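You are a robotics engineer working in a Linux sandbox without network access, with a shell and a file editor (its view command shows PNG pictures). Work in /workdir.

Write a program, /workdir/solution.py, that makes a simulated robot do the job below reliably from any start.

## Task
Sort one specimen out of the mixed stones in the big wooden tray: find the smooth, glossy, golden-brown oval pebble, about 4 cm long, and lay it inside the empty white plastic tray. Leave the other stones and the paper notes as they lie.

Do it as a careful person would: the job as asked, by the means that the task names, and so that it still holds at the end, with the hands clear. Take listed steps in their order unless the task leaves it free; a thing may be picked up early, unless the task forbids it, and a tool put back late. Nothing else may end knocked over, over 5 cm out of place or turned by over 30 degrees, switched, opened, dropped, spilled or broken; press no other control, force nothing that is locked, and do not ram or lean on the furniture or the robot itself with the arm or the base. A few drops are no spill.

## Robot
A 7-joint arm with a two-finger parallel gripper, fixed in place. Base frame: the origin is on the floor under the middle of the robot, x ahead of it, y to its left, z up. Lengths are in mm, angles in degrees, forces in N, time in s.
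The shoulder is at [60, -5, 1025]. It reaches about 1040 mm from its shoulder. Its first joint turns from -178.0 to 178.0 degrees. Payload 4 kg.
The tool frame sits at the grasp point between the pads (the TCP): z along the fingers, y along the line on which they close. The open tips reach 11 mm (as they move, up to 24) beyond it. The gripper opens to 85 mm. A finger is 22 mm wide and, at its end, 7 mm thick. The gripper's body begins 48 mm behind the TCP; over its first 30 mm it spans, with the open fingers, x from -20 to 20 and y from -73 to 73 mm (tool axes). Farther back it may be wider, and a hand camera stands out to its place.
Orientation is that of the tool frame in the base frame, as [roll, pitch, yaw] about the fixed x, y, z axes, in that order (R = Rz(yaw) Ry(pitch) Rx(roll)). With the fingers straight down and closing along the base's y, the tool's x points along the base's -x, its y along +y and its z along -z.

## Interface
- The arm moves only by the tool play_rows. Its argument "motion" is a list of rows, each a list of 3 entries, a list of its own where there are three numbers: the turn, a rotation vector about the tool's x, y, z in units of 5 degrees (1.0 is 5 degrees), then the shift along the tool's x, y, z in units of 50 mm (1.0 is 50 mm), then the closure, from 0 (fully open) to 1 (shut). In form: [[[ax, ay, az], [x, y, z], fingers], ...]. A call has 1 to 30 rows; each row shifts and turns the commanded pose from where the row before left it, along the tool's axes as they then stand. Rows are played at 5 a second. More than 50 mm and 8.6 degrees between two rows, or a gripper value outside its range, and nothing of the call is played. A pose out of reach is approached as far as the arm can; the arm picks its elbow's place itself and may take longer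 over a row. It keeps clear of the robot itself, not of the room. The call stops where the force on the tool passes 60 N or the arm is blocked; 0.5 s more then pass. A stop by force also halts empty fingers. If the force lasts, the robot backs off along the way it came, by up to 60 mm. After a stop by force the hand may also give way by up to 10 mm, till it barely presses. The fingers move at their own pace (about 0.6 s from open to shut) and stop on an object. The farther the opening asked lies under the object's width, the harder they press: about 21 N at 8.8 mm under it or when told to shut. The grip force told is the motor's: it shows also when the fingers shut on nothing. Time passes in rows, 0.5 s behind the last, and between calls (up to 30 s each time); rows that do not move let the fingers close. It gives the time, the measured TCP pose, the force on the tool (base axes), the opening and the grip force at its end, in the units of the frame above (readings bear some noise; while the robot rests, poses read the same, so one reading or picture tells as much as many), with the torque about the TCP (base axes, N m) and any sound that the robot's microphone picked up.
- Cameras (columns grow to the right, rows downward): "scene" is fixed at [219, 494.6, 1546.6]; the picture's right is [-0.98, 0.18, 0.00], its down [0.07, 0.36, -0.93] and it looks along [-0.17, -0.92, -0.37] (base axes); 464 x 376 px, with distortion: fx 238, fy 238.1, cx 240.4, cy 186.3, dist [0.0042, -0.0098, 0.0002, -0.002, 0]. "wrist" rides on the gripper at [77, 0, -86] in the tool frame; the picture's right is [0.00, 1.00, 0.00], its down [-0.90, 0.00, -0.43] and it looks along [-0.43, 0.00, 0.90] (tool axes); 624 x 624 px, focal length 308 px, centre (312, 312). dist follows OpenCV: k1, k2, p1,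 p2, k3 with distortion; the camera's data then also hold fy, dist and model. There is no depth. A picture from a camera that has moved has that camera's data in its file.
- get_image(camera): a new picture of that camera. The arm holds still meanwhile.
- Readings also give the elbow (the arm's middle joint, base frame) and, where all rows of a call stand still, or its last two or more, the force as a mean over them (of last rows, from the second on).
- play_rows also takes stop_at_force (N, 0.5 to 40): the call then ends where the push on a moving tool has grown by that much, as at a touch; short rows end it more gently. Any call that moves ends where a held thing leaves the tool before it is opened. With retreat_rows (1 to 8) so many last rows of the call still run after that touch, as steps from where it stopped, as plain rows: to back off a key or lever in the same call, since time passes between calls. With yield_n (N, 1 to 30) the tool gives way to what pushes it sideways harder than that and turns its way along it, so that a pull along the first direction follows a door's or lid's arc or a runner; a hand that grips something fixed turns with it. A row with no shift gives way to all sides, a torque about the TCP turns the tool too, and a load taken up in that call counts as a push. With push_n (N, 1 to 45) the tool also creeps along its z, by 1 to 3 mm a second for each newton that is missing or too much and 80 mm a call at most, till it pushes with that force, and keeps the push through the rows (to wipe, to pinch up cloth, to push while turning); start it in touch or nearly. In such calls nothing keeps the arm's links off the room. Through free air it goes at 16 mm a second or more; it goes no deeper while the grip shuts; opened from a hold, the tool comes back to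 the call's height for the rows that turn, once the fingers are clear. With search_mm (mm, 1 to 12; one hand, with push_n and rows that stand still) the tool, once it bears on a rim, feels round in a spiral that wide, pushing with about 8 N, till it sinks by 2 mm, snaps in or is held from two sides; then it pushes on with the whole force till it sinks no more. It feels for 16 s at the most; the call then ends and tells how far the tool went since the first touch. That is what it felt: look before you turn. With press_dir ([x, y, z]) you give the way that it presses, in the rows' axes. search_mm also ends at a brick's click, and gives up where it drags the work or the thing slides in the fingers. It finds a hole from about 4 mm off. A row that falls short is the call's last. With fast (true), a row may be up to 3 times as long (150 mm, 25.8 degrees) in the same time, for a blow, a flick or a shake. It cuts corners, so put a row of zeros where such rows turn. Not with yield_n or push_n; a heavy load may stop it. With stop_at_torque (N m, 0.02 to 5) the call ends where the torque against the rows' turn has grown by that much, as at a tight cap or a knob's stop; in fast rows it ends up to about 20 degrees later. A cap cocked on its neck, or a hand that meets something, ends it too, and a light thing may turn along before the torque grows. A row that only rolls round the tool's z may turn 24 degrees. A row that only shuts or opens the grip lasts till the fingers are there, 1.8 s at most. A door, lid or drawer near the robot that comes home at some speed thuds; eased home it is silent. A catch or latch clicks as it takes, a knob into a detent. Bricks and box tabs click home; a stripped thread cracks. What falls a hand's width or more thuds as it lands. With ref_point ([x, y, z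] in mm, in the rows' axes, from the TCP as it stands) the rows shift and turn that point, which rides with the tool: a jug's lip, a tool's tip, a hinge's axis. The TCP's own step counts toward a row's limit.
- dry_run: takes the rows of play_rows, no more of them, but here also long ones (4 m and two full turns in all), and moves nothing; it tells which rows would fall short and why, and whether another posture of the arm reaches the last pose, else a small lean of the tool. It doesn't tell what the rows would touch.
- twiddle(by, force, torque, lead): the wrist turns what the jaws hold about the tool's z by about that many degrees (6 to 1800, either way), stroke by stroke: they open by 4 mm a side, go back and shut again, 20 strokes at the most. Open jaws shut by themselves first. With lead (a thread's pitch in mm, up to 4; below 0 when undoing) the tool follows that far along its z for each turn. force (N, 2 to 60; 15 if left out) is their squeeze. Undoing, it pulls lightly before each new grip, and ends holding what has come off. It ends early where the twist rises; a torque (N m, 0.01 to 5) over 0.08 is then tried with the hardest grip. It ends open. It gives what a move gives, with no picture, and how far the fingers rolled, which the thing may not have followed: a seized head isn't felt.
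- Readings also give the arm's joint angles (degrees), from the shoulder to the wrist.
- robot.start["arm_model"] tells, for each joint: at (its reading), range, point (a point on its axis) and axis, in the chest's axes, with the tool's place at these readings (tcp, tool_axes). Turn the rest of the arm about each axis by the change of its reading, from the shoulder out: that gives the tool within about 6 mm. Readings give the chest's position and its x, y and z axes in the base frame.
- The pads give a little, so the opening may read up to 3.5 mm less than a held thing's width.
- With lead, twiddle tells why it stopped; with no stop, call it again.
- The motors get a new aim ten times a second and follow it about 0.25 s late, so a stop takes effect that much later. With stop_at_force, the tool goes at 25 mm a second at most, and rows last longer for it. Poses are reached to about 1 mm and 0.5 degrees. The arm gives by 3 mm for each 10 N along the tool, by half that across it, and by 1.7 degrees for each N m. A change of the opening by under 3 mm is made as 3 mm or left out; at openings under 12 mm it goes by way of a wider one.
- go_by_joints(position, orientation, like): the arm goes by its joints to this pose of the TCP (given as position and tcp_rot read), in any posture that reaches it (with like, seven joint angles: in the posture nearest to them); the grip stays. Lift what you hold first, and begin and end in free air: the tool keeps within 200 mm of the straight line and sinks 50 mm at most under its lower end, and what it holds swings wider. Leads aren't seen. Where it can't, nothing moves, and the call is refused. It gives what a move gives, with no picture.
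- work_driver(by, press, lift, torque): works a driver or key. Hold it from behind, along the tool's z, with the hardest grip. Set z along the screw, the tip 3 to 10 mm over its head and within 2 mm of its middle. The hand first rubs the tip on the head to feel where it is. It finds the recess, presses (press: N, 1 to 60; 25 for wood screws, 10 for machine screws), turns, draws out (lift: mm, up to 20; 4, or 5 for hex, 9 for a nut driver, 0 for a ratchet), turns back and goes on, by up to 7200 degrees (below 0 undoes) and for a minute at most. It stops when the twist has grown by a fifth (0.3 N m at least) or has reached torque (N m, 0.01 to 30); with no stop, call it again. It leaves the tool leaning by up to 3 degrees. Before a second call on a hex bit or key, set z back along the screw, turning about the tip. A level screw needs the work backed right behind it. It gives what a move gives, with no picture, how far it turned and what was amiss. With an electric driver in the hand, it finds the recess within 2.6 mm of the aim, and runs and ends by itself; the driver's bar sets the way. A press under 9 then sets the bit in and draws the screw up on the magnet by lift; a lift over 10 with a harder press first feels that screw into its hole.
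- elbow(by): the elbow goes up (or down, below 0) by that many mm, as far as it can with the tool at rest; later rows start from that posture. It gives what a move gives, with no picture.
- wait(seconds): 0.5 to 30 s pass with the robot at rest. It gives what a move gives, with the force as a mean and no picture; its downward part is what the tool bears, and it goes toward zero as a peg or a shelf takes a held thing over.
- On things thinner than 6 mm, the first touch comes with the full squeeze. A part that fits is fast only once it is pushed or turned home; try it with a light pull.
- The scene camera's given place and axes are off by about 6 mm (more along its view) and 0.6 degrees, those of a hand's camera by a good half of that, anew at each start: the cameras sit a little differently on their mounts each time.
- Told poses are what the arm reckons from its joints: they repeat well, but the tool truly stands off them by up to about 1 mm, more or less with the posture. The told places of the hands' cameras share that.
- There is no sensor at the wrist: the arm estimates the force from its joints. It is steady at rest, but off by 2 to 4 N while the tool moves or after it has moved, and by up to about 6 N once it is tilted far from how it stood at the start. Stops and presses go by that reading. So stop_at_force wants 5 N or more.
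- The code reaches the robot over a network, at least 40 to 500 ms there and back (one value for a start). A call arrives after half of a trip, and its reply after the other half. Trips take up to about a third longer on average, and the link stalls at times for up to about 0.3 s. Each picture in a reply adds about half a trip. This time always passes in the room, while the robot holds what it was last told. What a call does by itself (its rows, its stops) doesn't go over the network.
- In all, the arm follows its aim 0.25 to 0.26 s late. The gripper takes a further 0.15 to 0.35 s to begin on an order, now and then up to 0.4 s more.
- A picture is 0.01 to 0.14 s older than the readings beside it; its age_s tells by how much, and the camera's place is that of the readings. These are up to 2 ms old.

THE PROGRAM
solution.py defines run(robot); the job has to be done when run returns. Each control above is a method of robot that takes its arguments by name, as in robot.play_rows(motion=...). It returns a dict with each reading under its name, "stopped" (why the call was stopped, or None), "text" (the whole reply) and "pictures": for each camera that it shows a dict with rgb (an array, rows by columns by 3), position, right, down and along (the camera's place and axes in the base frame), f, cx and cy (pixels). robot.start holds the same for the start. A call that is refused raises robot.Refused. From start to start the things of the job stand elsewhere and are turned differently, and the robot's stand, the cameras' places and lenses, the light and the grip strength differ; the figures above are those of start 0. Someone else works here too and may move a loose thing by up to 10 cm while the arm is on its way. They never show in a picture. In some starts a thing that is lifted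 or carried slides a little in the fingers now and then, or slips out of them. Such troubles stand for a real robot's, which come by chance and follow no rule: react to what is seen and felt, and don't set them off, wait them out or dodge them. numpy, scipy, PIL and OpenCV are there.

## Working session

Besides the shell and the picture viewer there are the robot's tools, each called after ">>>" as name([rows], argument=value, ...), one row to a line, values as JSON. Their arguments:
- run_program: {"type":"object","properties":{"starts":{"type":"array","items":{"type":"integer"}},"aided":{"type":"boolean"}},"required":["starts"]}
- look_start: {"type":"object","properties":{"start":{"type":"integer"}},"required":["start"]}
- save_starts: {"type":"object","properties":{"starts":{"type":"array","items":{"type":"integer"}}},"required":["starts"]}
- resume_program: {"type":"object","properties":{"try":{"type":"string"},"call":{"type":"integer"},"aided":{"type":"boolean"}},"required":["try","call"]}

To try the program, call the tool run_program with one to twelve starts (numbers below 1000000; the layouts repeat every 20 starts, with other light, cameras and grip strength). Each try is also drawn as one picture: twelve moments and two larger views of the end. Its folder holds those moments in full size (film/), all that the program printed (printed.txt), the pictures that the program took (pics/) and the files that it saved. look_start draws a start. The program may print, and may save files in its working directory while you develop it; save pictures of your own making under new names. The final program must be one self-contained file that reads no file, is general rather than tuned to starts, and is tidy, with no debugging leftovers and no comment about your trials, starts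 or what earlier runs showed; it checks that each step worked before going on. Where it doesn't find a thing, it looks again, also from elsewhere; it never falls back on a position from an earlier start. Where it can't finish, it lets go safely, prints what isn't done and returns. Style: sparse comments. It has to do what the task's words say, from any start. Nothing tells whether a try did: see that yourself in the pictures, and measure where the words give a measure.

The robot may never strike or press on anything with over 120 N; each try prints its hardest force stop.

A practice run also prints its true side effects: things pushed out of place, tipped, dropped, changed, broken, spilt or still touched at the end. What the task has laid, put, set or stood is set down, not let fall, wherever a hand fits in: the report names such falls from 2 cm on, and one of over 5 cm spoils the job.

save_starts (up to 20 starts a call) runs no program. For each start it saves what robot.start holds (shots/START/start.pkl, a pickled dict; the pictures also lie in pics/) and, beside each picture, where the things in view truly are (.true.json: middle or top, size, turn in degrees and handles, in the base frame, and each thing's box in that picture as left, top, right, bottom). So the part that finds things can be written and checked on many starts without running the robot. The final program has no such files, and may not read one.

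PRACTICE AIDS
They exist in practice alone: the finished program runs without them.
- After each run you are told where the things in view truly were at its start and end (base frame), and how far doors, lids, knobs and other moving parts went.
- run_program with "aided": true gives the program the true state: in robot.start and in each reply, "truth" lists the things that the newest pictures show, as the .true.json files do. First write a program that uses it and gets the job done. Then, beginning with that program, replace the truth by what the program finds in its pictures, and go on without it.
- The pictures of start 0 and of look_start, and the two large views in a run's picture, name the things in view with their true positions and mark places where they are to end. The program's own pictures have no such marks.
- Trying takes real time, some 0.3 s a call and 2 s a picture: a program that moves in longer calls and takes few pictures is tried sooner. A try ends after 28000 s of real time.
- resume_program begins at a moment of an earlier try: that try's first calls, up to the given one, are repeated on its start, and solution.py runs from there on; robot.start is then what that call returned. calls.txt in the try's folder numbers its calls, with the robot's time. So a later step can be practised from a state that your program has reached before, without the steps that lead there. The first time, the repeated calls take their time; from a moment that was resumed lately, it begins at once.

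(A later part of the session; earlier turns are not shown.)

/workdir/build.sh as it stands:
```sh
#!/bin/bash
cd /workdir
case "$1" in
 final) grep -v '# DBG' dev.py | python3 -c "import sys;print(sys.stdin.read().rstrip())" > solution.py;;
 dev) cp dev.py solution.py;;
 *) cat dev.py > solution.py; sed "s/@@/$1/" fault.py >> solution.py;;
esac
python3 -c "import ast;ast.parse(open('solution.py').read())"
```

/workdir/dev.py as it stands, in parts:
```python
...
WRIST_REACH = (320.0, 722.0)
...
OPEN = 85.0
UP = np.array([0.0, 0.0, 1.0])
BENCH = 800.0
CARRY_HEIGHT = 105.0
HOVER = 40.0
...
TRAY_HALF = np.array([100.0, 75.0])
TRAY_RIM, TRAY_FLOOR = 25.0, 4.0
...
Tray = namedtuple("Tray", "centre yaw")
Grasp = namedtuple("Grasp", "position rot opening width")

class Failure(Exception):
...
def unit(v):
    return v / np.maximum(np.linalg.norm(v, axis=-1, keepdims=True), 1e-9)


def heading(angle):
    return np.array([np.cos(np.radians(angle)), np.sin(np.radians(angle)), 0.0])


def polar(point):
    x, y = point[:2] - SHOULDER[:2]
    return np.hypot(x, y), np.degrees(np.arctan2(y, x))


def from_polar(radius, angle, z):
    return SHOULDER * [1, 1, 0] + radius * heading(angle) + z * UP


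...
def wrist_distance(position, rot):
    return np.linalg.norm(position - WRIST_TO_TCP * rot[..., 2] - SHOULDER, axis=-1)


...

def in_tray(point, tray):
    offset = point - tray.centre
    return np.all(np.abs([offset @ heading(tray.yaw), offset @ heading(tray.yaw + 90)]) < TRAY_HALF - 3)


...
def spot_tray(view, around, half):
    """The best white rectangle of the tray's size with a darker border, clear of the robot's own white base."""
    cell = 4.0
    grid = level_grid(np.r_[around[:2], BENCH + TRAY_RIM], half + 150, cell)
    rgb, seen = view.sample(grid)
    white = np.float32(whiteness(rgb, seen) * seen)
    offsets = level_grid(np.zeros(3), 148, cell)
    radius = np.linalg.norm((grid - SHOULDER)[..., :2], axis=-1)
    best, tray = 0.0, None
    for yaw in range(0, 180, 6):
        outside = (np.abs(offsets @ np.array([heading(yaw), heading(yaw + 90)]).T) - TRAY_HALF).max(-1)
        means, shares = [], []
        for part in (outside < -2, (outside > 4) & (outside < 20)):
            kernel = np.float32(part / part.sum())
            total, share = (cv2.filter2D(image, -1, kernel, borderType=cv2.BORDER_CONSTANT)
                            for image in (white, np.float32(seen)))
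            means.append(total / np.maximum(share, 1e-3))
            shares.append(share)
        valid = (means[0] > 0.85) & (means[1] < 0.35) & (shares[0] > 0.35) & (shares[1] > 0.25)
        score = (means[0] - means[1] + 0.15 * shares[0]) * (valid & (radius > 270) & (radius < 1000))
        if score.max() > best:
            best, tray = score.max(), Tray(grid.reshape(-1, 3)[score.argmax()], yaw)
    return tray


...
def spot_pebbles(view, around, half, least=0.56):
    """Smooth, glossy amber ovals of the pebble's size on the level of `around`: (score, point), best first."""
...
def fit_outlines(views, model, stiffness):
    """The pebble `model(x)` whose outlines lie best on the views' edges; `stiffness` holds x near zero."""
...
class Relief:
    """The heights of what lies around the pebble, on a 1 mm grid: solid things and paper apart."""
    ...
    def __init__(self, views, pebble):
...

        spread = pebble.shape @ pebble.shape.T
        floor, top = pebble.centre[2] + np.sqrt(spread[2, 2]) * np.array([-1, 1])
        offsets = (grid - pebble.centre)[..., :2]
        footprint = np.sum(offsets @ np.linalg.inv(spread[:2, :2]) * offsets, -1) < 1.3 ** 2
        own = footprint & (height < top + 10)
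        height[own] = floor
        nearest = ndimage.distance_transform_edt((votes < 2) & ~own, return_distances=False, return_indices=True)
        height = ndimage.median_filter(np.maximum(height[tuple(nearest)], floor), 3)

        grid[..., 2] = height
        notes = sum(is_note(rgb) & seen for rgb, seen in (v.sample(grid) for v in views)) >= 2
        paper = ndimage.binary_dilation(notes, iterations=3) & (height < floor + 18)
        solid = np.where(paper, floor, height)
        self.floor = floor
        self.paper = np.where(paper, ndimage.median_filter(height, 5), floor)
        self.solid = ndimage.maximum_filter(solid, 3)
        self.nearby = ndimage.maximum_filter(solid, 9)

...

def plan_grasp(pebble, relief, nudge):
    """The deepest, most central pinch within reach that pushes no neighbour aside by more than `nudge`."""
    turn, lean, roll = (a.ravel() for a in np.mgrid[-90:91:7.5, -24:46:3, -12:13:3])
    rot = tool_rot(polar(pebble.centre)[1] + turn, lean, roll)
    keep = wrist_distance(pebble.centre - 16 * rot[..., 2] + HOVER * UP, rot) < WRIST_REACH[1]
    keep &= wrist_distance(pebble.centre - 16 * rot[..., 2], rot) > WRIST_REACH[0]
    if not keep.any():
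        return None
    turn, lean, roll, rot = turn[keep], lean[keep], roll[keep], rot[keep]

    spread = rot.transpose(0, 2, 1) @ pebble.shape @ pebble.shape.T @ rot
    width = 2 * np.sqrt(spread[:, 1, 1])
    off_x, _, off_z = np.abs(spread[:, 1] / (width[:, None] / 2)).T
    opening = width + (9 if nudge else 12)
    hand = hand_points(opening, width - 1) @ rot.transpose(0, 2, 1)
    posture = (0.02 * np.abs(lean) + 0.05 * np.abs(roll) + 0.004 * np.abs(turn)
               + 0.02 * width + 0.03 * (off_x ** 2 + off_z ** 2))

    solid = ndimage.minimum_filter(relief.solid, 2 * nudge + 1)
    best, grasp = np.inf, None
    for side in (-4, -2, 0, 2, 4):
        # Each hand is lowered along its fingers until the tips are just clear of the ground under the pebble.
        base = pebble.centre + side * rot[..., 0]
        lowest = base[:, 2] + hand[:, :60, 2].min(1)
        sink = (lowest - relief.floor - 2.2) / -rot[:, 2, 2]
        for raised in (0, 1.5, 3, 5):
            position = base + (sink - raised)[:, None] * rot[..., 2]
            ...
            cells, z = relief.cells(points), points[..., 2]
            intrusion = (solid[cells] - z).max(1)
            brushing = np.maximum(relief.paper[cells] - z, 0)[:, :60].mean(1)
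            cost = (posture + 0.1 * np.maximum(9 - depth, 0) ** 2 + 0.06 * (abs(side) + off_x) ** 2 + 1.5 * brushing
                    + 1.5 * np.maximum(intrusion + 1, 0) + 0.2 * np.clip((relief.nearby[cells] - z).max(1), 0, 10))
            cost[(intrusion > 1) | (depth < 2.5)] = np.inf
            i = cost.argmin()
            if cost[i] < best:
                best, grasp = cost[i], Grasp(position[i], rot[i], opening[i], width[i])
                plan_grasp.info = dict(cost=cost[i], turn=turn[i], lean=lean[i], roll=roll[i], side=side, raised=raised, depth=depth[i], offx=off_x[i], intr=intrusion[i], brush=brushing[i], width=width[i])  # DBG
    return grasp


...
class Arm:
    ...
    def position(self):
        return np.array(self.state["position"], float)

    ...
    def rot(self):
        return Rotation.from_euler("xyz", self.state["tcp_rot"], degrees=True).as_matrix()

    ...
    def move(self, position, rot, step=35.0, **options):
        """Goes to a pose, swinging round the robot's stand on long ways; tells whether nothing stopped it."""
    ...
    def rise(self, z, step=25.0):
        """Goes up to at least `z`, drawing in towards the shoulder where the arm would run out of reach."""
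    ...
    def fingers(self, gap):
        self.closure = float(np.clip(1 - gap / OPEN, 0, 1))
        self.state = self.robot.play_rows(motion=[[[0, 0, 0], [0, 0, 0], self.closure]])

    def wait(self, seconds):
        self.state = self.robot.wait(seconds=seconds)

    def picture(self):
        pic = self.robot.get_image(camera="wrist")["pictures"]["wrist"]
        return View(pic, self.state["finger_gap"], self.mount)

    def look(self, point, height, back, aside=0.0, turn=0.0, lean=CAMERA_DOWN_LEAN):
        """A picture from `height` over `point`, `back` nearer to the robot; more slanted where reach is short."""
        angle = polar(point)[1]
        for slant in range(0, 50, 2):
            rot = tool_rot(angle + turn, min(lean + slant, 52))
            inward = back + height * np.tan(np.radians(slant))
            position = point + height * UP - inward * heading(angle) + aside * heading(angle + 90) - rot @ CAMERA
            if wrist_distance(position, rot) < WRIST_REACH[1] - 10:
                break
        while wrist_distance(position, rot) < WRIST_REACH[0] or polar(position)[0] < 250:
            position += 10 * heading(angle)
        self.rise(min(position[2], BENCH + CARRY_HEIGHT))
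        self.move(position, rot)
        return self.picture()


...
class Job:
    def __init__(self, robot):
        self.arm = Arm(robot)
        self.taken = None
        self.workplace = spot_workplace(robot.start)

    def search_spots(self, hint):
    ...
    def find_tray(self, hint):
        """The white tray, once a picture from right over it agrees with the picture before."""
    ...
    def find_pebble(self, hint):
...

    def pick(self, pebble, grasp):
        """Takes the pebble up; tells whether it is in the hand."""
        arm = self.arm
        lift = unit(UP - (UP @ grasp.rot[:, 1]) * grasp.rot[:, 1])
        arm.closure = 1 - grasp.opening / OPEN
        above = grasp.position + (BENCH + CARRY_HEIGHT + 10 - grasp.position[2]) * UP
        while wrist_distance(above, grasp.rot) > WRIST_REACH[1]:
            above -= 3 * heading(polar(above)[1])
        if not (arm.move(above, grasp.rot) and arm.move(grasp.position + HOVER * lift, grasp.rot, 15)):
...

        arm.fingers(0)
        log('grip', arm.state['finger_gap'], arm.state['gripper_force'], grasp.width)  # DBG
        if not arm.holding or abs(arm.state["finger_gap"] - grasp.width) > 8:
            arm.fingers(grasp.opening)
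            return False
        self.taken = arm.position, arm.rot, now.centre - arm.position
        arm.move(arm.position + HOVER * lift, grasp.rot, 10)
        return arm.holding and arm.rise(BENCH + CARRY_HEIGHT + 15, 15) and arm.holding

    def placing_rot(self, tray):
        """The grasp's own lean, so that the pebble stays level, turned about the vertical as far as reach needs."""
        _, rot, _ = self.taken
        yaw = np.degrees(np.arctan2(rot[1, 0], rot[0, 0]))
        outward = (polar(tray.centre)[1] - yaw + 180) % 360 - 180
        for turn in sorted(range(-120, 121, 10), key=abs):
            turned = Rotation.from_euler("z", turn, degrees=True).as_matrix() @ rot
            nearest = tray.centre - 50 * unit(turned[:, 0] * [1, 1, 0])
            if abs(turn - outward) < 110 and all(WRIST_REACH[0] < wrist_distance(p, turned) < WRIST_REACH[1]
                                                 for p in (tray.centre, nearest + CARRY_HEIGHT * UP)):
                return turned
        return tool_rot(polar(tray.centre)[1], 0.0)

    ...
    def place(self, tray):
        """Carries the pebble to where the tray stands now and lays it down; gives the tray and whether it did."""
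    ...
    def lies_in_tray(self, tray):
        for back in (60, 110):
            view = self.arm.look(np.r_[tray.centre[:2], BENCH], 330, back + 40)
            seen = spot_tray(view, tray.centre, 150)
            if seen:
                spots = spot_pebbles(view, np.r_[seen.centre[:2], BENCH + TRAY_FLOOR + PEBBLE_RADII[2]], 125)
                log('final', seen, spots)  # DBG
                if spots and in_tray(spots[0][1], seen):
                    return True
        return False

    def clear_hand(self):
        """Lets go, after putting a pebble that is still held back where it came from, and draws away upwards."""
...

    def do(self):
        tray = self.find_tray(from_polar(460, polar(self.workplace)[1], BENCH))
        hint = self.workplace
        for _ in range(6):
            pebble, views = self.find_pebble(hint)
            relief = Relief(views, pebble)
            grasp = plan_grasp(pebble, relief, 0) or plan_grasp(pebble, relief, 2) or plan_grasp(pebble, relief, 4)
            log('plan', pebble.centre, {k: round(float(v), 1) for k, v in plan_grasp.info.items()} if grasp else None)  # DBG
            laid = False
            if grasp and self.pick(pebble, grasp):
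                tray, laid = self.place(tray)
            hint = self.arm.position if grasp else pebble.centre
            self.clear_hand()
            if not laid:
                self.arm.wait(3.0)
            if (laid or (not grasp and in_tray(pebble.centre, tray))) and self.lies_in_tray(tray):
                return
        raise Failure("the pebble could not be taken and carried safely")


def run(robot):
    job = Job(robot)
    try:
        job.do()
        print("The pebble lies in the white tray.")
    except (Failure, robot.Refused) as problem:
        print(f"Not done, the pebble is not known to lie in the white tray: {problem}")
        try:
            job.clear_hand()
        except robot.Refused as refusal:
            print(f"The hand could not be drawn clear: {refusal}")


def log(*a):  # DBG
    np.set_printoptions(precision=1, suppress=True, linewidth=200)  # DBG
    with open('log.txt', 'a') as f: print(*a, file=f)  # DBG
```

>>> run_program(starts=[117,119,137], aided=true)

```text
start 117: the program ran to its end; ended at 88 s after 56 calls; force stops 0; side effects: none; picture: runs/011_start117/film.png
truly, at the start (base frame, mm): tumbled carnelian middle [331.0, -774.0, 820.0], turned -180.0 degrees; wash tray top [472.0, -436.0, 804.0], turned -88.0 degrees; white plastic tray middle [472.0, -436.0, 812.0], turned -88.0 degrees
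truly, at the end (base frame, mm): tumbled carnelian middle [474.0, -437.0, 815.0], turned -180.0 degrees; wash tray top [472.0, -436.0, 804.0], turned -88.0 degrees; white plastic tray middle [472.0, -436.0, 812.0], turned -88.0 degrees; red agate geode middle [405.0, -665.0, 819.0], turned 180.0 degrees; peach stilbite on basalt middle [332.0, -669.0, 820.0], turned 180.0 degrees; green stilbite note middle [334.0, -662.0, 808.0], its own corners [[364.0, -641.0, 808.0], [306.0, -639.0, 808.0], [316.0, -691.0, 808.0], [355.0, -688.0, 808.0]], 100% lying open; narrow geode half middle [432.0, -676.0, 817.0], turned 180.0 degrees; dark blue dyed geode half middle [499.0, -662.0, 817.0], turned 180.0 degrees; green bismuth note middle [270.0, -674.0, 808.0], its own corners [[293.0, -651.0, 809.0], [251.0, -646.0, 808.0], [243.0, -698.0, 808.0], [297.0, -696.0, 808.0]], 100% lying open; pink geodes note middle [503.0, -676.0, 808.0], its own corners [[526.0, -646.0, 808.0], [477.0, -654.0, 808.0], [476.0, -697.0, 808.0], [526.0, -705.0, 808.0]], 100% lying open; teal dyed geode half middle [522.0, -687.0, 817.0], turned 180.0 degrees; small grey geode half middle [469.0, -704.0, 816.0], turned 180.0 degrees; blue agate slice middle [365.0, -715.0, 811.0], turned -180.0 degrees; wide pink geode half middle [431.0, -722.0, 822.0], turned 180.0 degrees; green magnesite note middle [281.0, -723.0, 808.0], its own corners [[302.0, -694.0, 809.0], [256.0, -700.0, 808.0], [248.0, -740.0, 808.0], [307.0, -750.0, 808.0]], 100% lying open; long dark amethyst middle [209.0, -705.0, 824.0], turned 180.0 degrees
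The pebble lies in the white tray.

start 119: the program ran to its end; ended at 92 s after 52 calls; force stops 0; side effects: none; picture: runs/011_start119/film.png
truly, at the start (base frame, mm): tumbled carnelian middle [281.0, -724.0, 820.0], turned -180.0 degrees; wash tray top [60.0, -350.0, 804.0], turned 166.0 degrees
truly, at the end (base frame, mm): tumbled carnelian middle [60.0, -351.0, 815.0], turned 179.0 degrees; wash tray top [60.0, -350.0, 804.0], turned 166.0 degrees; white plastic tray middle [60.0, -350.0, 812.0], turned 166.0 degrees; big amethyst cluster middle [127.0, -612.0, 829.0], turned -180.0 degrees; pale amethyst middle [109.0, -659.0, 829.0], turned 180.0 degrees; bismuth crystal middle [206.0, -622.0, 816.0], turned 180.0 degrees; green bismuth note middle [220.0, -624.0, 808.0], its own corners [[243.0, -601.0, 809.0], [201.0, -596.0, 808.0], [193.0, -648.0, 808.0], [247.0, -646.0, 808.0]], 100% lying open; long dark amethyst middle [159.0, -655.0, 824.0], turned 180.0 degrees; porcelain streak plate middle [-70.0, -640.0, 803.0], turned 180.0 degrees; small dark amethyst middle [100.0, -683.0, 818.0], turned 180.0 degrees; peach stilbite on basalt middle [282.0, -619.0, 820.0], turned 180.0 degrees; green stilbite note middle [284.0, -612.0, 808.0], its own corners [[314.0, -591.0, 808.0], [256.0, -589.0, 808.0], [266.0, -641.0, 808.0], [305.0, -638.0, 808.0]], 100% lying open; alabaster slab middle [220.0, -659.0, 814.0], turned 180.0 degrees
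The pebble lies in the white tray.

start 137: the program ran to its end; ended at 87 s after 56 calls; force stops 0; side effects: none; picture: runs/011_start137/film.png
truly, at the start (base frame, mm): tumbled carnelian middle [331.0, -774.0, 820.0], turned -180.0 degrees; wash tray top [472.0, -436.0, 804.0], turned -88.0 degrees; big amethyst cluster middle [177.0, -662.0, 829.0], turned -180.0 degrees
truly, at the end (base frame, mm): tumbled carnelian middle [470.0, -435.0, 815.0], turned 177.0 degrees; wash tray top [472.0, -436.0, 804.0], turned -88.0 degrees; white plastic tray middle [472.0, -436.0, 812.0], turned -88.0 degrees; red agate geode middle [405.0, -665.0, 819.0], turned 180.0 degrees; peach stilbite on basalt middle [332.0, -669.0, 820.0], turned 180.0 degrees; green stilbite note middle [334.0, -662.0, 808.0], its own corners [[364.0, -641.0, 808.0], [306.0, -639.0, 808.0], [316.0, -691.0, 808.0], [355.0, -688.0, 808.0]], 100% lying open; narrow geode half middle [432.0, -676.0, 817.0], turned 180.0 degrees; dark blue dyed geode half middle [499.0, -662.0, 817.0], turned 180.0 degrees; green bismuth note middle [270.0, -674.0, 808.0], its own corners [[293.0, -651.0, 809.0], [251.0, -646.0, 808.0], [243.0, -698.0, 808.0], [297.0, -696.0, 808.0]], 100% lying open; bismuth crystal middle [256.0, -672.0, 816.0], turned 180.0 degrees; pink geodes note middle [503.0, -676.0, 808.0], its own corners [[526.0, -646.0, 808.0], [477.0, -654.0, 808.0], [476.0, -697.0, 808.0], [526.0, -705.0, 808.0]], 100% lying open; teal dyed geode half middle [522.0, -687.0, 817.0], turned 180.0 degrees; small grey geode half middle [469.0, -704.0, 816.0], turned 180.0 degrees; blue agate slice middle [365.0, -715.0, 811.0], turned 180.0 degrees; wide pink geode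 half middle [431.0, -722.0, 822.0], turned 180.0 degrees; alabaster slab middle [270.0, -709.0, 814.0], turned 180.0 degrees
The pebble lies in the white tray.
```

```bash
cd /workdir && for d in runs/011_*; do echo == $d; grep -v truth $d/log.txt | cut -c1-170; done
```

```text
== runs/011_start117
tray Tray(centre=array([ 477.4, -437. ,  825. ]), yaw=96) Tray(centre=array([ 477.4, -437. ,  825. ]), yaw=90)
FAULT tray Tray(centre=array([ 522.8, -526.1,  825. ]), yaw=90)
measure [ 338.5 -776.1  817. ] [ 330.1 -771.7  821.7] 0.6521306361360996 [1.1 1.1 1.1 1.1] [-0.   2.4  1.3  0.   0.4 -0.1]
FAULT pebble [ 28.7 -20.1   0. ]
plan [ 358.7 -791.7  820.2] {'cost': 3.8, 'turn': 0.0, 'lean': 24.0, 'roll': 0.0, 'side': 0.0, 'raised': 0.0, 'depth': 5.2, 'offx': 2.2, 'intr': -0.8, 'brush': 0.3, 'widt
hover []
measure [ 328.9 -773.9  817. ] [ 331.6 -773.5  820.3] 0.49292893920574443 [1.1 1.1 1.1 1.1] [-0.4  0.7  1.9  0.1  0.4 -0.1]
plan [ 331.3 -773.   820.6] {'cost': 2.9, 'turn': 0.0, 'lean': 21.0, 'roll': 0.0, 'side': 0.0, 'raised': 0.0, 'depth': 5.6, 'offx': 2.2, 'intr': -2.2, 'brush': 0.1, 'widt
hover [(np.float32(0.88), array([0., 1., 0.]))]
down [ 331.2 -771.6  820.6] [ 329.2 -766.   836.2] [ 0.6 -0.   0.1] None
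grip 36.4 24.7 36.26185988868094
carry Tray(centre=array([ 522.8, -526.1,  825. ]), yaw=90) None 36.4
tray Tray(centre=array([ 474.8, -438.1,  825. ]), yaw=90) Tray(centre=array([ 474.8, -438.1,  825. ]), yaw=90)
carry Tray(centre=array([ 474.8, -438.1,  825. ]), yaw=90) Tray(centre=array([ 472.8, -436.1,  825. ]), yaw=90) 36.4
white 0.25040562466197946 1.0
set [ 471.5 -430.5  831.4] [-0.  -0.4  1.3] stopped in row 7: the force on the tool changed by as much as was asked; the commanded pose now lies on the row's line, as far
final Tray(centre=array([ 472.8, -440.1,  825. ]), yaw=90) [(np.float32(1.1684774), array([ 475.8, -437.1,  815.5]))]
== runs/011_start119
tray Tray(centre=array([  60.2, -349.2,  825. ]), yaw=168) Tray(centre=array([  60.2, -349.2,  825. ]), yaw=168)
FAULT tray Tray(centre=array([ -23.1, -293.9,  825. ]), yaw=168)
measure [ 283.4 -718.5  817. ] [ 281.2 -722.2  820.7] 0.3637070210537097 [1.  1.1 1.1 1.1] [ 1.2 -2.3  2.9  0.1  0.   0.2]
FAULT pebble [-6.8 34.3  0. ]
plan [ 274.4 -688.1  818.5] {'cost': 1.1, 'turn': 67.5, 'lean': 0.0, 'roll': -3.0, 'side': 0.0, 'raised': 0.0, 'depth': 8.0, 'offx': 0.5, 'intr': -2.2, 'brush': 0.0, 'wid
hover []
measure [ 280.3 -723.4  817. ] [ 281.2 -722.5  819.2] 0.9204632309524335 [1.1 1.1 1.1 1.1] [ 1.2 -2.7  2.7  0.1 -0.   0.2]
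plan [ 281.4 -722.6  819.6] {'cost': 2.4, 'turn': -7.5, 'lean': 9.0, 'roll': 3.0, 'side': 0.0, 'raised': 0.0, 'depth': 6.4, 'offx': 1.3, 'intr': -1.6, 'brush': 0.3, 'widt
hover [(np.float32(0.94), array([1., 0., 0.]))]
down [ 281.4 -722.9  819.6] [ 280.2 -720.5  835.5] [-1.  -0.5  0. ] None
grip 36.8 29.9 36.1403578429933
carry Tray(centre=array([ -23.1, -293.9,  825. ]), yaw=168) Tray(centre=array([  62.9, -351.9,  825. ]), yaw=162) 36.8
carry Tray(centre=array([  62.9, -351.9,  825. ]), yaw=162) Tray(centre=array([  60.9, -349.9,  825. ]), yaw=168) 36.8
white 0.3315305570578691 1.0
set [  59.1 -347.9  831.7] [-0.6  0.1 -0.1] stopped in row 7: the force on the tool changed by as much as was asked; the commanded pose now lies on the row's line, as far
final Tray(centre=array([  60.9, -349.9,  825. ]), yaw=168) [(np.float32(1.1708627), array([  60.9, -349.9,  815.5])), (np.float32(0.5643281), array([  60.9, -438.9,  815
== runs/011_start137
tray Tray(centre=array([ 467. , -435.9,  825. ]), yaw=96) Tray(centre=array([ 471. , -435.9,  825. ]), yaw=90)
FAULT tray Tray(centre=array([ 516.4, -525. ,  825. ]), yaw=90)
measure [ 332.3 -775.2  817. ] [ 331.1 -774.3  820.2] 0.5884582811353247 [1.1 1.1 1.1 1.1] [-0.5  0.8  0.9  0.   0.1  0.3]
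FAULT pebble [ 15.2 -31.5   0. ]
plan [ 346.4 -805.7  818.6] {'cost': 4.2, 'turn': -22.5, 'lean': 30.0, 'roll': 0.0, 'side': 4.0, 'raised': 0.0, 'depth': 5.9, 'offx': 0.2, 'intr': -1.5, 'brush': 0.5, 'wi
hover []
measure [ 331.2 -775.   817. ] [ 330.5 -773.9  819.9] 0.3599647915176568 [1.1 1.1 1.1 1.1] [-0.5  1.4  0.9  0.1  0.1  0.2]
plan [ 330.8 -774.   818.7] {'cost': 3.4, 'turn': 0.0, 'lean': 21.0, 'roll': 0.0, 'side': 0.0, 'raised': 0.0, 'depth': 5.6, 'offx': 2.2, 'intr': -1.5, 'brush': 0.5, 'widt
hover [(np.float32(0.87), array([1., 0., 0.]))]
down [ 331.1 -773.8  818.7] [ 329.  -768.1  834.5] [-0.6  0.5 -0.3] None
grip 35.9 29.3 35.334998114330354
carry Tray(centre=array([ 516.4, -525. ,  825. ]), yaw=90) None 35.5
tray Tray(centre=array([ 472.4, -437. ,  825. ]), yaw=90) Tray(centre=array([ 472.4, -437. ,  825. ]), yaw=90)
carry Tray(centre=array([ 472.4, -437. ,  825. ]), yaw=90) Tray(centre=array([ 470.4, -435. ,  825. ]), yaw=90) 35.5
white 0.26284478096268254 1.0
set [ 468.3 -429.1  832.2] [-0.3  0.4 -1.2] stopped in row 9: the force on the tool changed by as much as was asked; the commanded pose now lies on the row's line, as far
final Tray(centre=array([ 470.4, -439. ,  825. ]), yaw=90) [(np.float32(1.1678694), array([ 470.4, -435. ,  815.5]))]
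```

```bash
cd /workdir && ./build.sh "slip 3 0.8"
```

```text
(no output)
```

>>> run_program(starts=[120,121,133,139], aided=true)

```text
start 120: the program ran to its end; ended at 90 s after 57 calls; force stops 0; side effects: none; picture: runs/012_start120/film.png
truly, at the start (base frame, mm): tumbled carnelian middle [331.0, -724.0, 820.0], turned -180.0 degrees; wash tray top [353.0, -362.0, 804.0], turned -57.0 degrees; porcelain streak plate middle [-20.0, -640.0, 803.0], turned 180.0 degrees; steel pin magnet middle [-140.0, -640.0, 813.0], turned 180.0 degrees; big amethyst cluster middle [177.0, -612.0, 829.0], turned -180.0 degrees; pale amethyst middle [159.0, -659.0, 829.0], turned 180.0 degrees
truly, at the end (base frame, mm): tumbled carnelian middle [350.0, -358.0, 814.0], turned -138.0 degrees; wash tray top [351.0, -359.0, 804.0], turned -57.0 degrees; white plastic tray middle [351.0, -359.0, 812.0], turned -57.0 degrees; big amethyst cluster middle [177.0, -612.0, 829.0], turned -180.0 degrees; peach stilbite on basalt middle [332.0, -619.0, 820.0], turned 180.0 degrees; green stilbite note middle [334.0, -612.0, 808.0], its own corners [[364.0, -591.0, 808.0], [306.0, -589.0, 808.0], [316.0, -641.0, 808.0], [355.0, -638.0, 808.0]], 100% lying open; bismuth crystal middle [256.0, -622.0, 816.0], turned 180.0 degrees; green bismuth note middle [270.0, -624.0, 808.0], its own corners [[293.0, -601.0, 809.0], [251.0, -596.0, 808.0], [243.0, -648.0, 808.0], [297.0, -646.0, 808.0]], 100% lying open; red agate geode middle [405.0, -615.0, 819.0], turned 180.0 degrees; long dark amethyst middle [209.0, -655.0, 824.0], turned 180.0 degrees
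The pebble lies in the white tray.

start 121: the program ran to its end; ended at 225 s after 124 calls; force stops 0; side effects: none; picture: runs/012_start121/film.png
truly, at the start (base frame, mm): tumbled carnelian middle [281.0, -724.0, 820.0], turned -180.0 degrees; wash tray top [301.0, -347.0, 804.0], turned -165.0 degrees; white plastic tray middle [301.0, -347.0, 812.0], turned -165.0 degrees
truly, at the end (base frame, mm): tumbled carnelian middle [360.0, -279.0, 814.0], turned 103.0 degrees; wash tray top [307.0, -348.0, 804.0], turned -163.0 degrees; white plastic tray middle [307.0, -348.0, 812.0], turned -163.0 degrees; red agate geode middle [355.0, -615.0, 819.0], turned 180.0 degrees; green stilbite note middle [284.0, -612.0, 808.0], its own corners [[314.0, -591.0, 808.0], [256.0, -589.0, 808.0], [266.0, -641.0, 808.0], [305.0, -638.0, 808.0]], 100% lying open; dark blue dyed geode half middle [449.0, -612.0, 817.0], turned 180.0 degrees; peach stilbite on basalt middle [282.0, -619.0, 820.0], turned 180.0 degrees; narrow geode half middle [382.0, -626.0, 817.0], turned 180.0 degrees; pink geodes note middle [453.0, -626.0, 808.0], its own corners [[476.0, -596.0, 808.0], [427.0, -604.0, 808.0], [426.0, -647.0, 808.0], [476.0, -655.0, 808.0]], 100% lying open; green bismuth note middle [220.0, -624.0, 808.0], its own corners [[243.0, -601.0, 809.0], [201.0, -596.0, 808.0], [193.0, -648.0, 808.0], [247.0, -646.0, 808.0]], 100% lying open; bismuth crystal middle [206.0, -622.0, 816.0], turned 180.0 degrees; teal dyed geode half middle [472.0, -637.0, 817.0], turned 180.0 degrees; small grey geode half middle [419.0, -654.0, 816.0], turned 180.0 degrees; round desert rose middle [560.0, -605.0, 827.0], turned -180.0 degrees; blue agate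 slice middle [315.0, -665.0, 811.0], turned -180.0 degrees; wide pink geode half middle [381.0, -672.0, 822.0], turned 180.0 degrees
Not done, the pebble is not known to lie in the white tray: the pebble could not be taken and carried safely

start 133: the program ran to its end; ended at 111 s after 57 calls; force stops 0; side effects: none; picture: runs/012_start133/film.png
truly, at the start (base frame, mm): tumbled carnelian middle [281.0, -773.0, 820.0], turned -180.0 degrees; wash tray top [430.0, -447.0, 804.0], turned -80.0 degrees; big amethyst cluster middle [127.0, -662.0, 829.0], turned -180.0 degrees
truly, at the end (base frame, mm): tumbled carnelian middle [430.0, -446.0, 815.0], turned -10.0 degrees; wash tray top [429.0, -448.0, 804.0], turned -80.0 degrees; white plastic tray middle [429.0, -448.0, 812.0], turned -80.0 degrees; red agate geode middle [355.0, -665.0, 819.0], turned 180.0 degrees; peach stilbite on basalt middle [282.0, -668.0, 820.0], turned -180.0 degrees; dark blue dyed geode half middle [449.0, -661.0, 817.0], turned 180.0 degrees; green stilbite note middle [284.0, -662.0, 808.0], its own corners [[314.0, -640.0, 808.0], [256.0, -639.0, 808.0], [267.0, -691.0, 808.0], [305.0, -688.0, 808.0]], 100% lying open; narrow geode half middle [382.0, -676.0, 817.0], turned 180.0 degrees; pink geodes note middle [453.0, -675.0, 808.0], its own corners [[476.0, -646.0, 808.0], [427.0, -654.0, 808.0], [427.0, -697.0, 808.0], [476.0, -705.0, 808.0]], 100% lying open; green bismuth note middle [220.0, -674.0, 808.0], its own corners [[243.0, -651.0, 809.0], [201.0, -646.0, 808.0], [193.0, -698.0, 808.0], [248.0, -696.0, 808.0]], 100% lying open; bismuth crystal middle [206.0, -672.0, 816.0], turned 180.0 degrees; teal dyed geode half middle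 [472.0, -687.0, 817.0], turned -180.0 degrees; small grey geode half middle [419.0, -704.0, 816.0], turned -180.0 degrees; round desert rose middle [560.0, -655.0, 827.0], turned -180.0 degrees; wide pink geode half middle [381.0, -722.0, 822.0], turned 180.0 degrees; blue agate slice middle [315.0, -714.0, 811.0], turned -180.0 degrees
The pebble lies in the white tray.

start 139: the program ran to its end; ended at 100 s after 57 calls; force stops 0; side effects: none; picture: runs/012_start139/film.png
truly, at the start (base frame, mm): tumbled carnelian middle [281.0, -723.0, 820.0], turned -180.0 degrees; wash tray top [60.0, -350.0, 804.0], turned 166.0 degrees; white plastic tray middle [60.0, -350.0, 812.0], turned 166.0 degrees; porcelain streak plate middle [-70.0, -640.0, 803.0], turned -180.0 degrees; steel pin magnet middle [-190.0, -640.0, 813.0], turned -180.0 degrees; big amethyst cluster middle [127.0, -612.0, 829.0], turned -180.0 degrees; pale amethyst middle [109.0, -659.0, 829.0], turned 180.0 degrees
truly, at the end (base frame, mm): tumbled carnelian middle [62.0, -354.0, 814.0], turned -93.0 degrees; wash tray top [60.0, -352.0, 804.0], turned 166.0 degrees; white plastic tray middle [60.0, -352.0, 812.0], turned 166.0 degrees; big amethyst cluster middle [127.0, -612.0, 829.0], turned -180.0 degrees; pale amethyst middle [109.0, -659.0, 829.0], turned 180.0 degrees; bismuth crystal middle [206.0, -622.0, 816.0], turned 180.0 degrees; green bismuth note middle [220.0, -624.0, 808.0], its own corners [[243.0, -601.0, 809.0], [201.0, -596.0, 808.0], [193.0, -648.0, 808.0], [248.0, -646.0, 808.0]], 100% lying open; long dark amethyst middle [159.0, -655.0, 824.0], turned -180.0 degrees; porcelain streak plate middle [-70.0, -640.0, 803.0],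 turned -180.0 degrees; small dark amethyst middle [101.0, -683.0, 818.0], turned 180.0 degrees; peach stilbite on basalt middle [282.0, -618.0, 820.0], turned -180.0 degrees; green stilbite note middle [284.0, -612.0, 808.0], its own corners [[314.0, -590.0, 808.0], [256.0, -589.0, 808.0], [267.0, -641.0, 808.0], [305.0, -638.0, 808.0]], 100% lying open; alabaster slab middle [220.0, -659.0, 814.0], turned 180.0 degrees
The pebble lies in the white tray.
```

```bash
cd /workdir && for d in runs/012_*; do echo == $d; uniq $d/log.txt | sed -n '/FAULT/,$p' | cut -c1-150; done
```

```text
== runs/012_start120
FAULT slip at [366.9, -398.4, 918.6] 0.0
   truth [312.0, -287.0, 814.0]
measure [ 313.9 -287.4  817. ] [ 313.9 -287.4  817. ] 1.216104822175625e-13 [1.1 1.1 1.1] [-0.1 -0.9  3.6  0.2 -0.2 -0. ]
plan [ 313.9 -287.5  816. ] {'cost': 1.8, 'turn': -7.5, 'lean': 9.0, 'roll': 0.0, 'side': 2.0, 'raised': 0.0, 'depth': 7.5, 'offx': 1.1, 'intr': -2.2,
   truth [312.0, -287.0, 814.0]
hover [(np.float32(0.68), array([ 1., -1.,  0.]))]
down [ 313.7 -287.3  816. ] [ 313.6 -287.1  830.8] [-0.1 -0.5  0.3] None
grip 37.1 36.2 36.151296152152554
   truth [327.0, -327.0, 902.0]
carry Tray(centre=array([ 354.2, -364.1,  825. ]), yaw=126) Tray(centre=array([ 352.2, -358.1,  825. ]), yaw=126) 37.1
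   truth [351.0, -357.0, 853.0]
white 0.3520822065981612 1.0
set [ 352.1 -358.2  830.7] [-0.3  0.7  0.5] stopped in row 8: the force on the tool changed by as much as was asked; the commanded pose now lies on th
   truth [350.0, -358.0, 814.0]
final Tray(centre=array([ 352.2, -358.1,  825. ]), yaw=126) [(np.float32(1.1585555), array([ 352.2, -358.1,  815.5]))]
== runs/012_start121
FAULT slip at [304.8, -379.8, 920.5] 0.0
   truth [388.0, -379.0, 815.0]
measure [ 387.8 -377.8  817. ] [ 388.9 -377.4  816. ] 0.6307810291327149 [1.  1.1 1.1 1. ] [ 0.7 -2.9 -4.8 -0.1 -0.1 -0.3]
plan [ 389.7 -377.9  812.9] {'cost': 4.5, 'turn': -45.0, 'lean': 0.0, 'roll': 3.0, 'side': 0.0, 'raised': 0.0, 'depth': 7.9, 'offx': 3.7, 'intr': -0.9
   truth [388.0, -379.0, 815.0]
hover [(np.float32(0.93), array([-2.,  1.,  0.]))]
down [ 390.  -377.2  812.9] [ 389.2 -377.2  827.6] [-0.6 -0.5 17.5] stopped in row 7: the force on the tool changed by as much as was asked; the comma
   truth [389.0, -379.0, 815.0]
measure [ 388.6 -376.7  817. ] [ 389.2 -377.8  815.7] 0.569897669752325 [1.  1.1 1.  1. ] [ 0.7 -3.2 -5.1 -0.1 -0.1 -0.3]
plan [ 389.8 -378.   813.5] {'cost': 4.9, 'turn': 0.0, 'lean': 0.0, 'roll': -3.0, 'side': -4.0, 'raised': 0.0, 'depth': 6.8, 'offx': 0.8, 'intr': -1.0
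   truth [389.0, -379.0, 815.0]
hover [(np.float32(1.01), array([-1.,  0.,  0.]))]
down [ 389.3 -377.7  813.5] [ 387.3 -374.2  828.1] [ 0.6  0.2 19.4] stopped in row 7: the force on the tool changed by as much as was asked; the comma
   truth [389.0, -379.0, 815.0]
measure [ 388.9 -377.   817. ] [ 389.3 -377.9  814.7] 0.5735580156996448 [1.  1.1 1.  1. ] [ 0.7 -3.  -5.  -0.1 -0.1 -0.2]
plan [ 390.  -378.1  812.9] {'cost': 4.0, 'turn': -22.5, 'lean': -6.0, 'roll': 3.0, 'side': 0.0, 'raised': 0.0, 'depth': 6.9, 'offx': 2.2, 'intr': -1.
   truth [389.0, -379.0, 815.0]
hover [(np.float32(1.01), array([-3.,  2.,  0.]))]
down [ 390.  -376.7  812.9] [ 389.8 -378.5  828.5] [-0.6 -1.  17.2] stopped in row 7: the force on the tool changed by as much as was asked; the comma
   truth [389.0, -379.0, 815.0]
measure [ 389.2 -377.5  817. ] [ 390.5 -377.8  815.9] 0.7541414323619651 [1.  1.1 1.  1. ] [ 0.6 -3.7 -5.5 -0.1 -0.1 -0.2]
plan [ 390.9 -380.4  815.8] {'cost': 12.1, 'turn': -30.0, 'lean': 15.0, 'roll': 12.0, 'side': 4.0, 'raised': 0.0, 'depth': 2.8, 'offx': 3.9, 'intr': -
   truth [389.0, -379.0, 815.0]
hover [(np.float32(0.82), array([-1.,  1.,  0.]))]
down [ 390.4 -381.2  815.8] [ 386.1 -380.9  835.7] [ 0.1 -0.8  2.3] None
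grip 35.1 22.7 34.45819459428762
   truth [293.0, -296.0, 897.0]
carry Tray(centre=array([ 298.4, -343.2,  825. ]), yaw=18) Tray(centre=array([ 308.4, -349.2,  825. ]), yaw=18) 35.1
   truth [360.0, -279.0, 814.0]
measure [ 359.4 -280.2  817. ] [ 359.8 -279.7  821.8] 1.15892650803868 [0.7 1.  0.9] [ 1.  -3.3 -5.9 -0.1 -0.1 -0.2]
plan [ 360.1 -280.   815.2] {'cost': 11.8, 'turn': 90.0, 'lean': -21.0, 'roll': 0.0, 'side': -4.0, 'raised': 3.0, 'depth': 3.2, 'offx': 2.0, 'intr': 0
   truth [360.0, -279.0, 814.0]
hover [(np.float32(0.82), array([ 4., -1.,  0.]))]
down [ 360.2 -279.6  815.2] [ 362.2 -277.5  834. ] [-15.4   3.2  57.1] None
grip 0.0 18.0 33.16503457001888
== runs/012_start133
FAULT slip at [408.6, -475.4, 918.9] 0.0
   truth [407.0, -531.0, 815.0]
measure [ 407.6 -530.4  817. ] [ 407.4 -530.5  816.4] 0.6815656162861139 [1.1 1.1 1.1 1.1] [-1.6 -2.1 -4.2  0.2  0.2 -0.3]
plan [ 407.4 -531.4  814.5] {'cost': 8.7, 'turn': -22.5, 'lean': -9.0, 'roll': 0.0, 'side': 2.0, 'raised': 3.0, 'depth': 3.7, 'offx': 1.6, 'intr': 0.3
   truth [407.0, -531.0, 815.0]
hover [(np.float32(1.0), array([-1.,  2.,  0.]))]
down [ 406.7 -529.2  814.5] [ 407.6 -534.   832.3] [-0.1  0.1 -0.2] None
grip 36.3 42.5 35.589923447687454
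   truth [420.0, -400.0, 904.0]
carry Tray(centre=array([ 428. , -442.9,  825. ]), yaw=102) Tray(centre=array([ 430. , -444.9,  825. ]), yaw=102) 36.3
   truth [431.0, -446.0, 857.0]
white 0.4672796106003245 1.0
set [ 431.4 -450.   833.4] [-0.1 -0.4 -1.3] stopped in row 9: the force on the tool changed by as much as was asked; the commanded pose now lies on th
   truth [430.0, -446.0, 815.0]
final Tray(centre=array([ 430. , -448.9,  825. ]), yaw=102) [(np.float32(1.1620644), array([ 431. , -446.9,  815.5]))]
== runs/012_start139
FAULT slip at [74.0, -395.1, 918.5] 0.0
   truth [107.0, -410.0, 814.0]
measure [ 109.4 -408.7  817. ] [ 108.4 -408.7  817. ] 1.5461681927180012e-13 [1.2 1.2 1.2] [ 0.7  4.4 -1.7  0.1 -0.5  0.1]
plan [ 108.5 -409.1  816.2] {'cost': 0.6, 'turn': -7.5, 'lean': 0.0, 'roll': 0.0, 'side': 0.0, 'raised': 0.0, 'depth': 9.2, 'offx': 0.5, 'intr': -2.2,
   truth [107.0, -410.0, 814.0]
hover [(np.float32(1.07), array([0., 0., 0.]))]
down [ 108.8 -409.1  816.2] [ 108.8 -409.1  830.2] [-0.4 -0.2  0.2] None
grip 30.4 45.0 28.990514061538047
   truth [60.0, -310.0, 903.0]
carry Tray(centre=array([  60.3, -354.6,  825. ]), yaw=168) Tray(centre=array([  62.3, -352.6,  825. ]), yaw=168) 30.4
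   truth [61.0, -355.0, 853.0]
white 0.4716062736614386 1.0
set [  61.6 -353.   829.8] [-0.3 -0.1  0.7] stopped in row 7: the force on the tool changed by as much as was asked; the commanded pose now lies on th
   truth [62.0, -354.0, 814.0]
final Tray(centre=array([  62.3, -352.6,  825. ]), yaw=168) [(np.float32(1.1829857), array([  63.3, -352.6,  815.5]))]
```

```bash
cd /workdir && python3 - <<'EOF'
s=open('dev.py').read()
def rep(a,b):
    global s
    assert s.count(a)==1,(s.count(a),a)
    s=s.replace(a,b)
rep('''def in_tray(point, tray):
    offset = point - tray.centre
    return np.all(np.abs([offset @ heading(tray.yaw), offset @ heading(tray.yaw + 90)]) < TRAY_HALF - 3)
''','''def beyond_rim(points, tray):
    """How far points lie outside the white tray's rim, seen from above; below zero inside."""
    axes = np.column_stack([heading(tray.yaw), heading(tray.yaw + 90)])
    return (np.abs((points - tray.centre) @ axes) - TRAY_HALF).max(-1)
''')
rep("outside = (np.abs(offsets @ np.array([heading(yaw), heading(yaw + 90)]).T) - TRAY_HALF).max(-1)","outside = beyond_rim(offsets, Tray(np.zeros(3), yaw))")
rep("if spots and in_tray(spots[0][1], seen):","if spots and beyond_rim(spots[0][1], seen) < -3:")
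rep('''        height = ndimage.median_filter(np.maximum(height[tuple(nearest)], floor), 3)
''','''        height = ndimage.median_filter(np.maximum(height[tuple(nearest)], floor), 3)
        # The white tray is too plain for stereo, so its shape is filled in.
        if tray := spot_tray(views[-1], pebble.centre, 160):
            outside = beyond_rim(grid, tray)
            height[outside < 4] = max(floor, BENCH + TRAY_RIM)
            height[outside < -9] = floor
''')
rep('Grasp = namedtuple("Grasp", "position rot opening width")','Grasp = namedtuple("Grasp", "position rot opening width depth")')
rep("Grasp(position[i], rot[i], opening[i], width[i])","Grasp(position[i], rot[i], opening[i], width[i], depth[i])")
rep("def plan_grasp(pebble, relief, nudge):","def plan_grasp(pebble, relief, nudge, failed):")
rep('''               + 0.02 * width + 0.03 * (off_x ** 2 + off_z ** 2))
''','''               + 0.02 * width + 0.03 * (off_x ** 2 + off_z ** 2)
               + sum(5.0 * (np.abs(rot[..., 1] @ old.rot[:, 1]) > 0.93) for old in failed))
''')
rep('''        self.taken = None
''','''        self.taken = None
        self.failed_grasps = []
''')
old=s[s.index("    def pick(self, pebble, grasp):"):s.index("    def placing_rot")]
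rep(old,'''    def pinch(self, grasp, lift):
        """Feels its way down round the pebble and shuts; tells whether the pebble is between the fingers."""
        arm = self.arm
        if arm.move(grasp.position + 6 * lift, grasp.rot, 5, stop_at_force=6):
            arm.move(grasp.position, grasp.rot, 2, stop_at_force=5)
        log('down', grasp.position, arm.position - grasp.position, arm.state['stopped'])  # DBG
        if np.linalg.norm(arm.position - grasp.position) > 3:
            return False
        if arm.state["stopped"]:
            arm.move(arm.position + 2 * lift, grasp.rot)
        arm.fingers(0)
        log('grip', arm.state['finger_gap'], arm.state['gripper_force'], grasp.width)  # DBG
        if arm.holding and abs(arm.state["finger_gap"] - grasp.width) < 8:
            return True
        arm.fingers(grasp.opening)
        return False

    def pick(self, pebble, grasp):
        """Takes the pebble up, if a last picture shows it still in its place; tells whether it is in the hand."""
        arm = self.arm
        lift = unit(UP - (UP @ grasp.rot[:, 1]) * grasp.rot[:, 1])
        hover, above = grasp.position + HOVER * lift, np.r_[grasp.position[:2], CARRY_LEVEL]
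        while wrist_distance(above, grasp.rot) > WRIST_REACH[1]:
            above -= 3 * heading(polar(above)[1])
        arm.closure = 1 - grasp.opening / OPEN
        if arm.move(above, grasp.rot):
            arm.move(hover, grasp.rot, 15)
        if np.linalg.norm(arm.position - hover) > 8:
            self.failed_grasps.append(grasp)
            return False

        view = arm.picture()
        spots = spot_pebbles(view, pebble.centre, 8, least=0.42)
        log('hover', arm.position - hover, [(round(s[0], 2), s[1] - pebble.centre) for s in spots])  # DBG
        if not spots or np.linalg.norm(spots[0][1] - pebble.centre) > 5.5:
            return False
        now = fit_outlines([view], lambda x: pebble._replace(centre=pebble.centre + [*x, 0]), np.full(2, 0.01))
        if not self.pinch(grasp._replace(position=grasp.position + now.centre - pebble.centre), lift):
            self.failed_grasps.append(grasp)
            return False

        self.taken = arm.position, arm.rot, now.centre - arm.position
        arm.move(arm.position + HOVER * lift, grasp.rot, 10)
        return arm.holding and arm.rise(CARRY_LEVEL, 15) and arm.holding

''')
s=s.replace("BENCH + CARRY_HEIGHT + 15","CARRY_LEVEL")
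rep("CARRY_HEIGHT = 105.0","CARRY_LEVEL = BENCH + 120")
rep("self.rise(min(position[2], BENCH + CARRY_HEIGHT))","self.rise(min(position[2], CARRY_LEVEL - 15))")
rep("for p in (tray.centre, nearest + CARRY_HEIGHT * UP)):","for p in (tray.centre, np.r_[nearest[:2], CARRY_LEVEL + 10])):")
old=s[s.index("    def do(self):"):s.index("def run(robot):")]
rep(old,'''    def choose_grasp(self, pebble, views, fallen_in):
        """A pebble that has slipped into the white tray is taken up and laid anew only if a sound grasp fits."""
        relief = Relief(views, pebble)
        for nudge in (0, 2, 4):
            grasp = plan_grasp(pebble, relief, nudge, self.failed_grasps)
            log('plan', pebble.centre, nudge, {k: round(float(v), 1) for k, v in plan_grasp.info.items()} if grasp else None)  # DBG
            if fallen_in:
                return grasp if grasp and grasp.depth > 5 else None
            if grasp:
                return grasp
        return None

    def do(self):
        tray = self.find_tray(from_polar(460, polar(self.workplace)[1], BENCH))
        hint = self.workplace
        for _ in range(6):
            pebble, views = self.find_pebble(hint)
            fallen_in, laid = beyond_rim(pebble.centre, tray) < 0, False
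            grasp = self.choose_grasp(pebble, views, fallen_in)
            if grasp and self.pick(pebble, grasp):
                tray, laid = self.place(tray)
            hint = self.arm.position if grasp else pebble.centre
            self.clear_hand()
            if not laid:
                self.arm.wait(3.0)
            if (laid or fallen_in) and self.lies_in_tray(tray):
                return
        raise Failure("the pebble could not be taken and carried safely")


''')
open('dev.py','w').write(s)
EOF
grep -n CARRY dev.py; ./build.sh "slip 3 0.8"
```

```text
19:CARRY_LEVEL = BENCH + 120
547:        self.rise(min(position[2], CARRY_LEVEL - 15))
631:        hover, above = grasp.position + HOVER * lift, np.r_[grasp.position[:2], CARRY_LEVEL]
653:        return arm.holding and arm.rise(CARRY_LEVEL, 15) and arm.holding
664:                                                 for p in (tray.centre, np.r_[nearest[:2], CARRY_LEVEL + 10])):
688:            arm.rise(CARRY_LEVEL)
690:                arm.move(np.r_[(tray.centre - to_pebble - 45 * ahead)[:2], CARRY_LEVEL], rot, 25)
729:            arm.rise(CARRY_LEVEL)
734:        arm.rise(CARRY_LEVEL)
```

>>> run_program(starts=[121,122,126], aided=true)

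```text
start 121: the program ran to its end; ended at 77 s after 41 calls; force stops 0; side effects: none; picture: runs/013_start121/film.png
truly, at the start (base frame, mm): tumbled carnelian middle [281.0, -724.0, 820.0], turned -180.0 degrees; wash tray top [301.0, -347.0, 804.0], turned -165.0 degrees; white plastic tray middle [301.0, -347.0, 812.0], turned -165.0 degrees
truly, at the end (base frame, mm): tumbled carnelian middle [396.0, -366.0, 815.0], turned -9.0 degrees; wash tray top [309.0, -347.0, 804.0], turned -163.0 degrees; white plastic tray middle [309.0, -347.0, 812.0], turned -163.0 degrees; peach stilbite on basalt middle [282.0, -619.0, 820.0], turned 180.0 degrees; green stilbite note middle [284.0, -612.0, 808.0], its own corners [[314.0, -591.0, 808.0], [256.0, -589.0, 808.0], [266.0, -641.0, 808.0], [305.0, -638.0, 808.0]], 100% lying open; big amethyst cluster middle [127.0, -612.0, 829.0], turned -180.0 degrees; bismuth crystal middle [206.0, -622.0, 816.0], turned 180.0 degrees; green bismuth note middle [220.0, -624.0, 808.0], its own corners [[243.0, -601.0, 809.0], [201.0, -596.0, 808.0], [193.0, -648.0, 808.0], [247.0, -646.0, 808.0]], 100% lying open; red agate geode middle [355.0, -615.0, 819.0], turned 180.0 degrees; narrow geode half middle [382.0, -626.0, 817.0], turned 180.0 degrees
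The pebble lies in the white tray.

start 122: the program ran to its end; ended at 90 s after 41 calls; force stops 0; side effects: none; picture: runs/013_start122/film.png
truly, at the start (base frame, mm): tumbled carnelian middle [281.0, -774.0, 820.0], turned -180.0 degrees; wash tray top [158.0, -445.0, 804.0], turned 37.0 degrees; white plastic tray middle [158.0, -445.0, 812.0], turned 37.0 degrees
truly, at the end (base frame, mm): tumbled carnelian middle [249.0, -431.0, 819.0], turned 108.0 degrees; wash tray top [159.0, -444.0, 804.0], turned 37.0 degrees; white plastic tray middle [159.0, -444.0, 812.0], turned 37.0 degrees; big amethyst cluster middle [127.0, -662.0, 829.0], turned -180.0 degrees; small bismuth bar middle [199.0, -653.0, 812.0], turned 180.0 degrees; bismuth crystal middle [206.0, -672.0, 816.0], turned 180.0 degrees; green bismuth note middle [220.0, -674.0, 808.0], its own corners [[243.0, -651.0, 809.0], [201.0, -646.0, 808.0], [193.0, -698.0, 808.0], [247.0, -696.0, 808.0]], 100% lying open; peach stilbite on basalt middle [282.0, -669.0, 820.0], turned 180.0 degrees; green stilbite note middle [284.0, -662.0, 808.0], its own corners [[314.0, -641.0, 808.0], [256.0, -639.0, 808.0], [266.0, -691.0, 808.0], [305.0, -688.0, 808.0]], 100% lying open; pale amethyst middle [109.0, -709.0, 829.0], turned 180.0 degrees; long dark amethyst middle [159.0, -705.0, 824.0], turned 180.0 degrees
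The pebble lies in the white tray.

start 126: the program ran to its end; ended at 79 s after 41 calls; force stops 0; side effects: none; picture: runs/013_start126/film.png
truly, at the start (base frame, mm): tumbled carnelian middle [281.0, -773.0, 820.0], turned -180.0 degrees; wash tray top [208.0, -472.0, 804.0], turned -85.0 degrees; white plastic tray middle [208.0, -472.0, 812.0], turned -85.0 degrees
truly, at the end (base frame, mm): tumbled carnelian middle [158.0, -555.0, 815.0], turned 147.0 degrees; wash tray top [206.0, -473.0, 804.0], turned -86.0 degrees; white plastic tray middle [206.0, -473.0, 812.0], turned -86.0 degrees; small bismuth bar middle [199.0, -653.0, 812.0], turned -180.0 degrees; big amethyst cluster middle [127.0, -662.0, 829.0], turned -180.0 degrees; bismuth crystal middle [206.0, -672.0, 816.0], turned 180.0 degrees; green bismuth note middle [220.0, -674.0, 808.0], its own corners [[243.0, -651.0, 809.0], [201.0, -646.0, 808.0], [193.0, -698.0, 808.0], [248.0, -696.0, 808.0]], 100% lying open; peach stilbite on basalt middle [282.0, -668.0, 820.0], turned -180.0 degrees; green stilbite note middle [284.0, -662.0, 808.0], its own corners [[314.0, -640.0, 808.0], [256.0, -639.0, 808.0], [267.0, -691.0, 808.0], [305.0, -688.0, 808.0]], 100% lying open; long dark amethyst middle [159.0, -705.0, 824.0], turned -180.0 degrees; pale amethyst middle [109.0, -709.0, 829.0], turned 180.0 degrees; red agate geode middle [355.0, -665.0, 819.0], turned 180.0 degrees; alabaster slab middle [220.0, -709.0, 814.0], turned 180.0 degrees; green magnesite note middle [231.0, -723.0, 808.0], its own corners [[253.0, -693.0, 809.0], [206.0, -700.0, 808.0], [198.0, -740.0, 808.0], [257.0, -749.0, 808.0]], 100% lying open; narrow geode half middle [382.0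, -676.0, 817.0], turned 180.0 degrees; white magnesite slab middle [225.0, -733.0, 815.0], turned 180.0 degrees
The pebble lies in the white tray.
```

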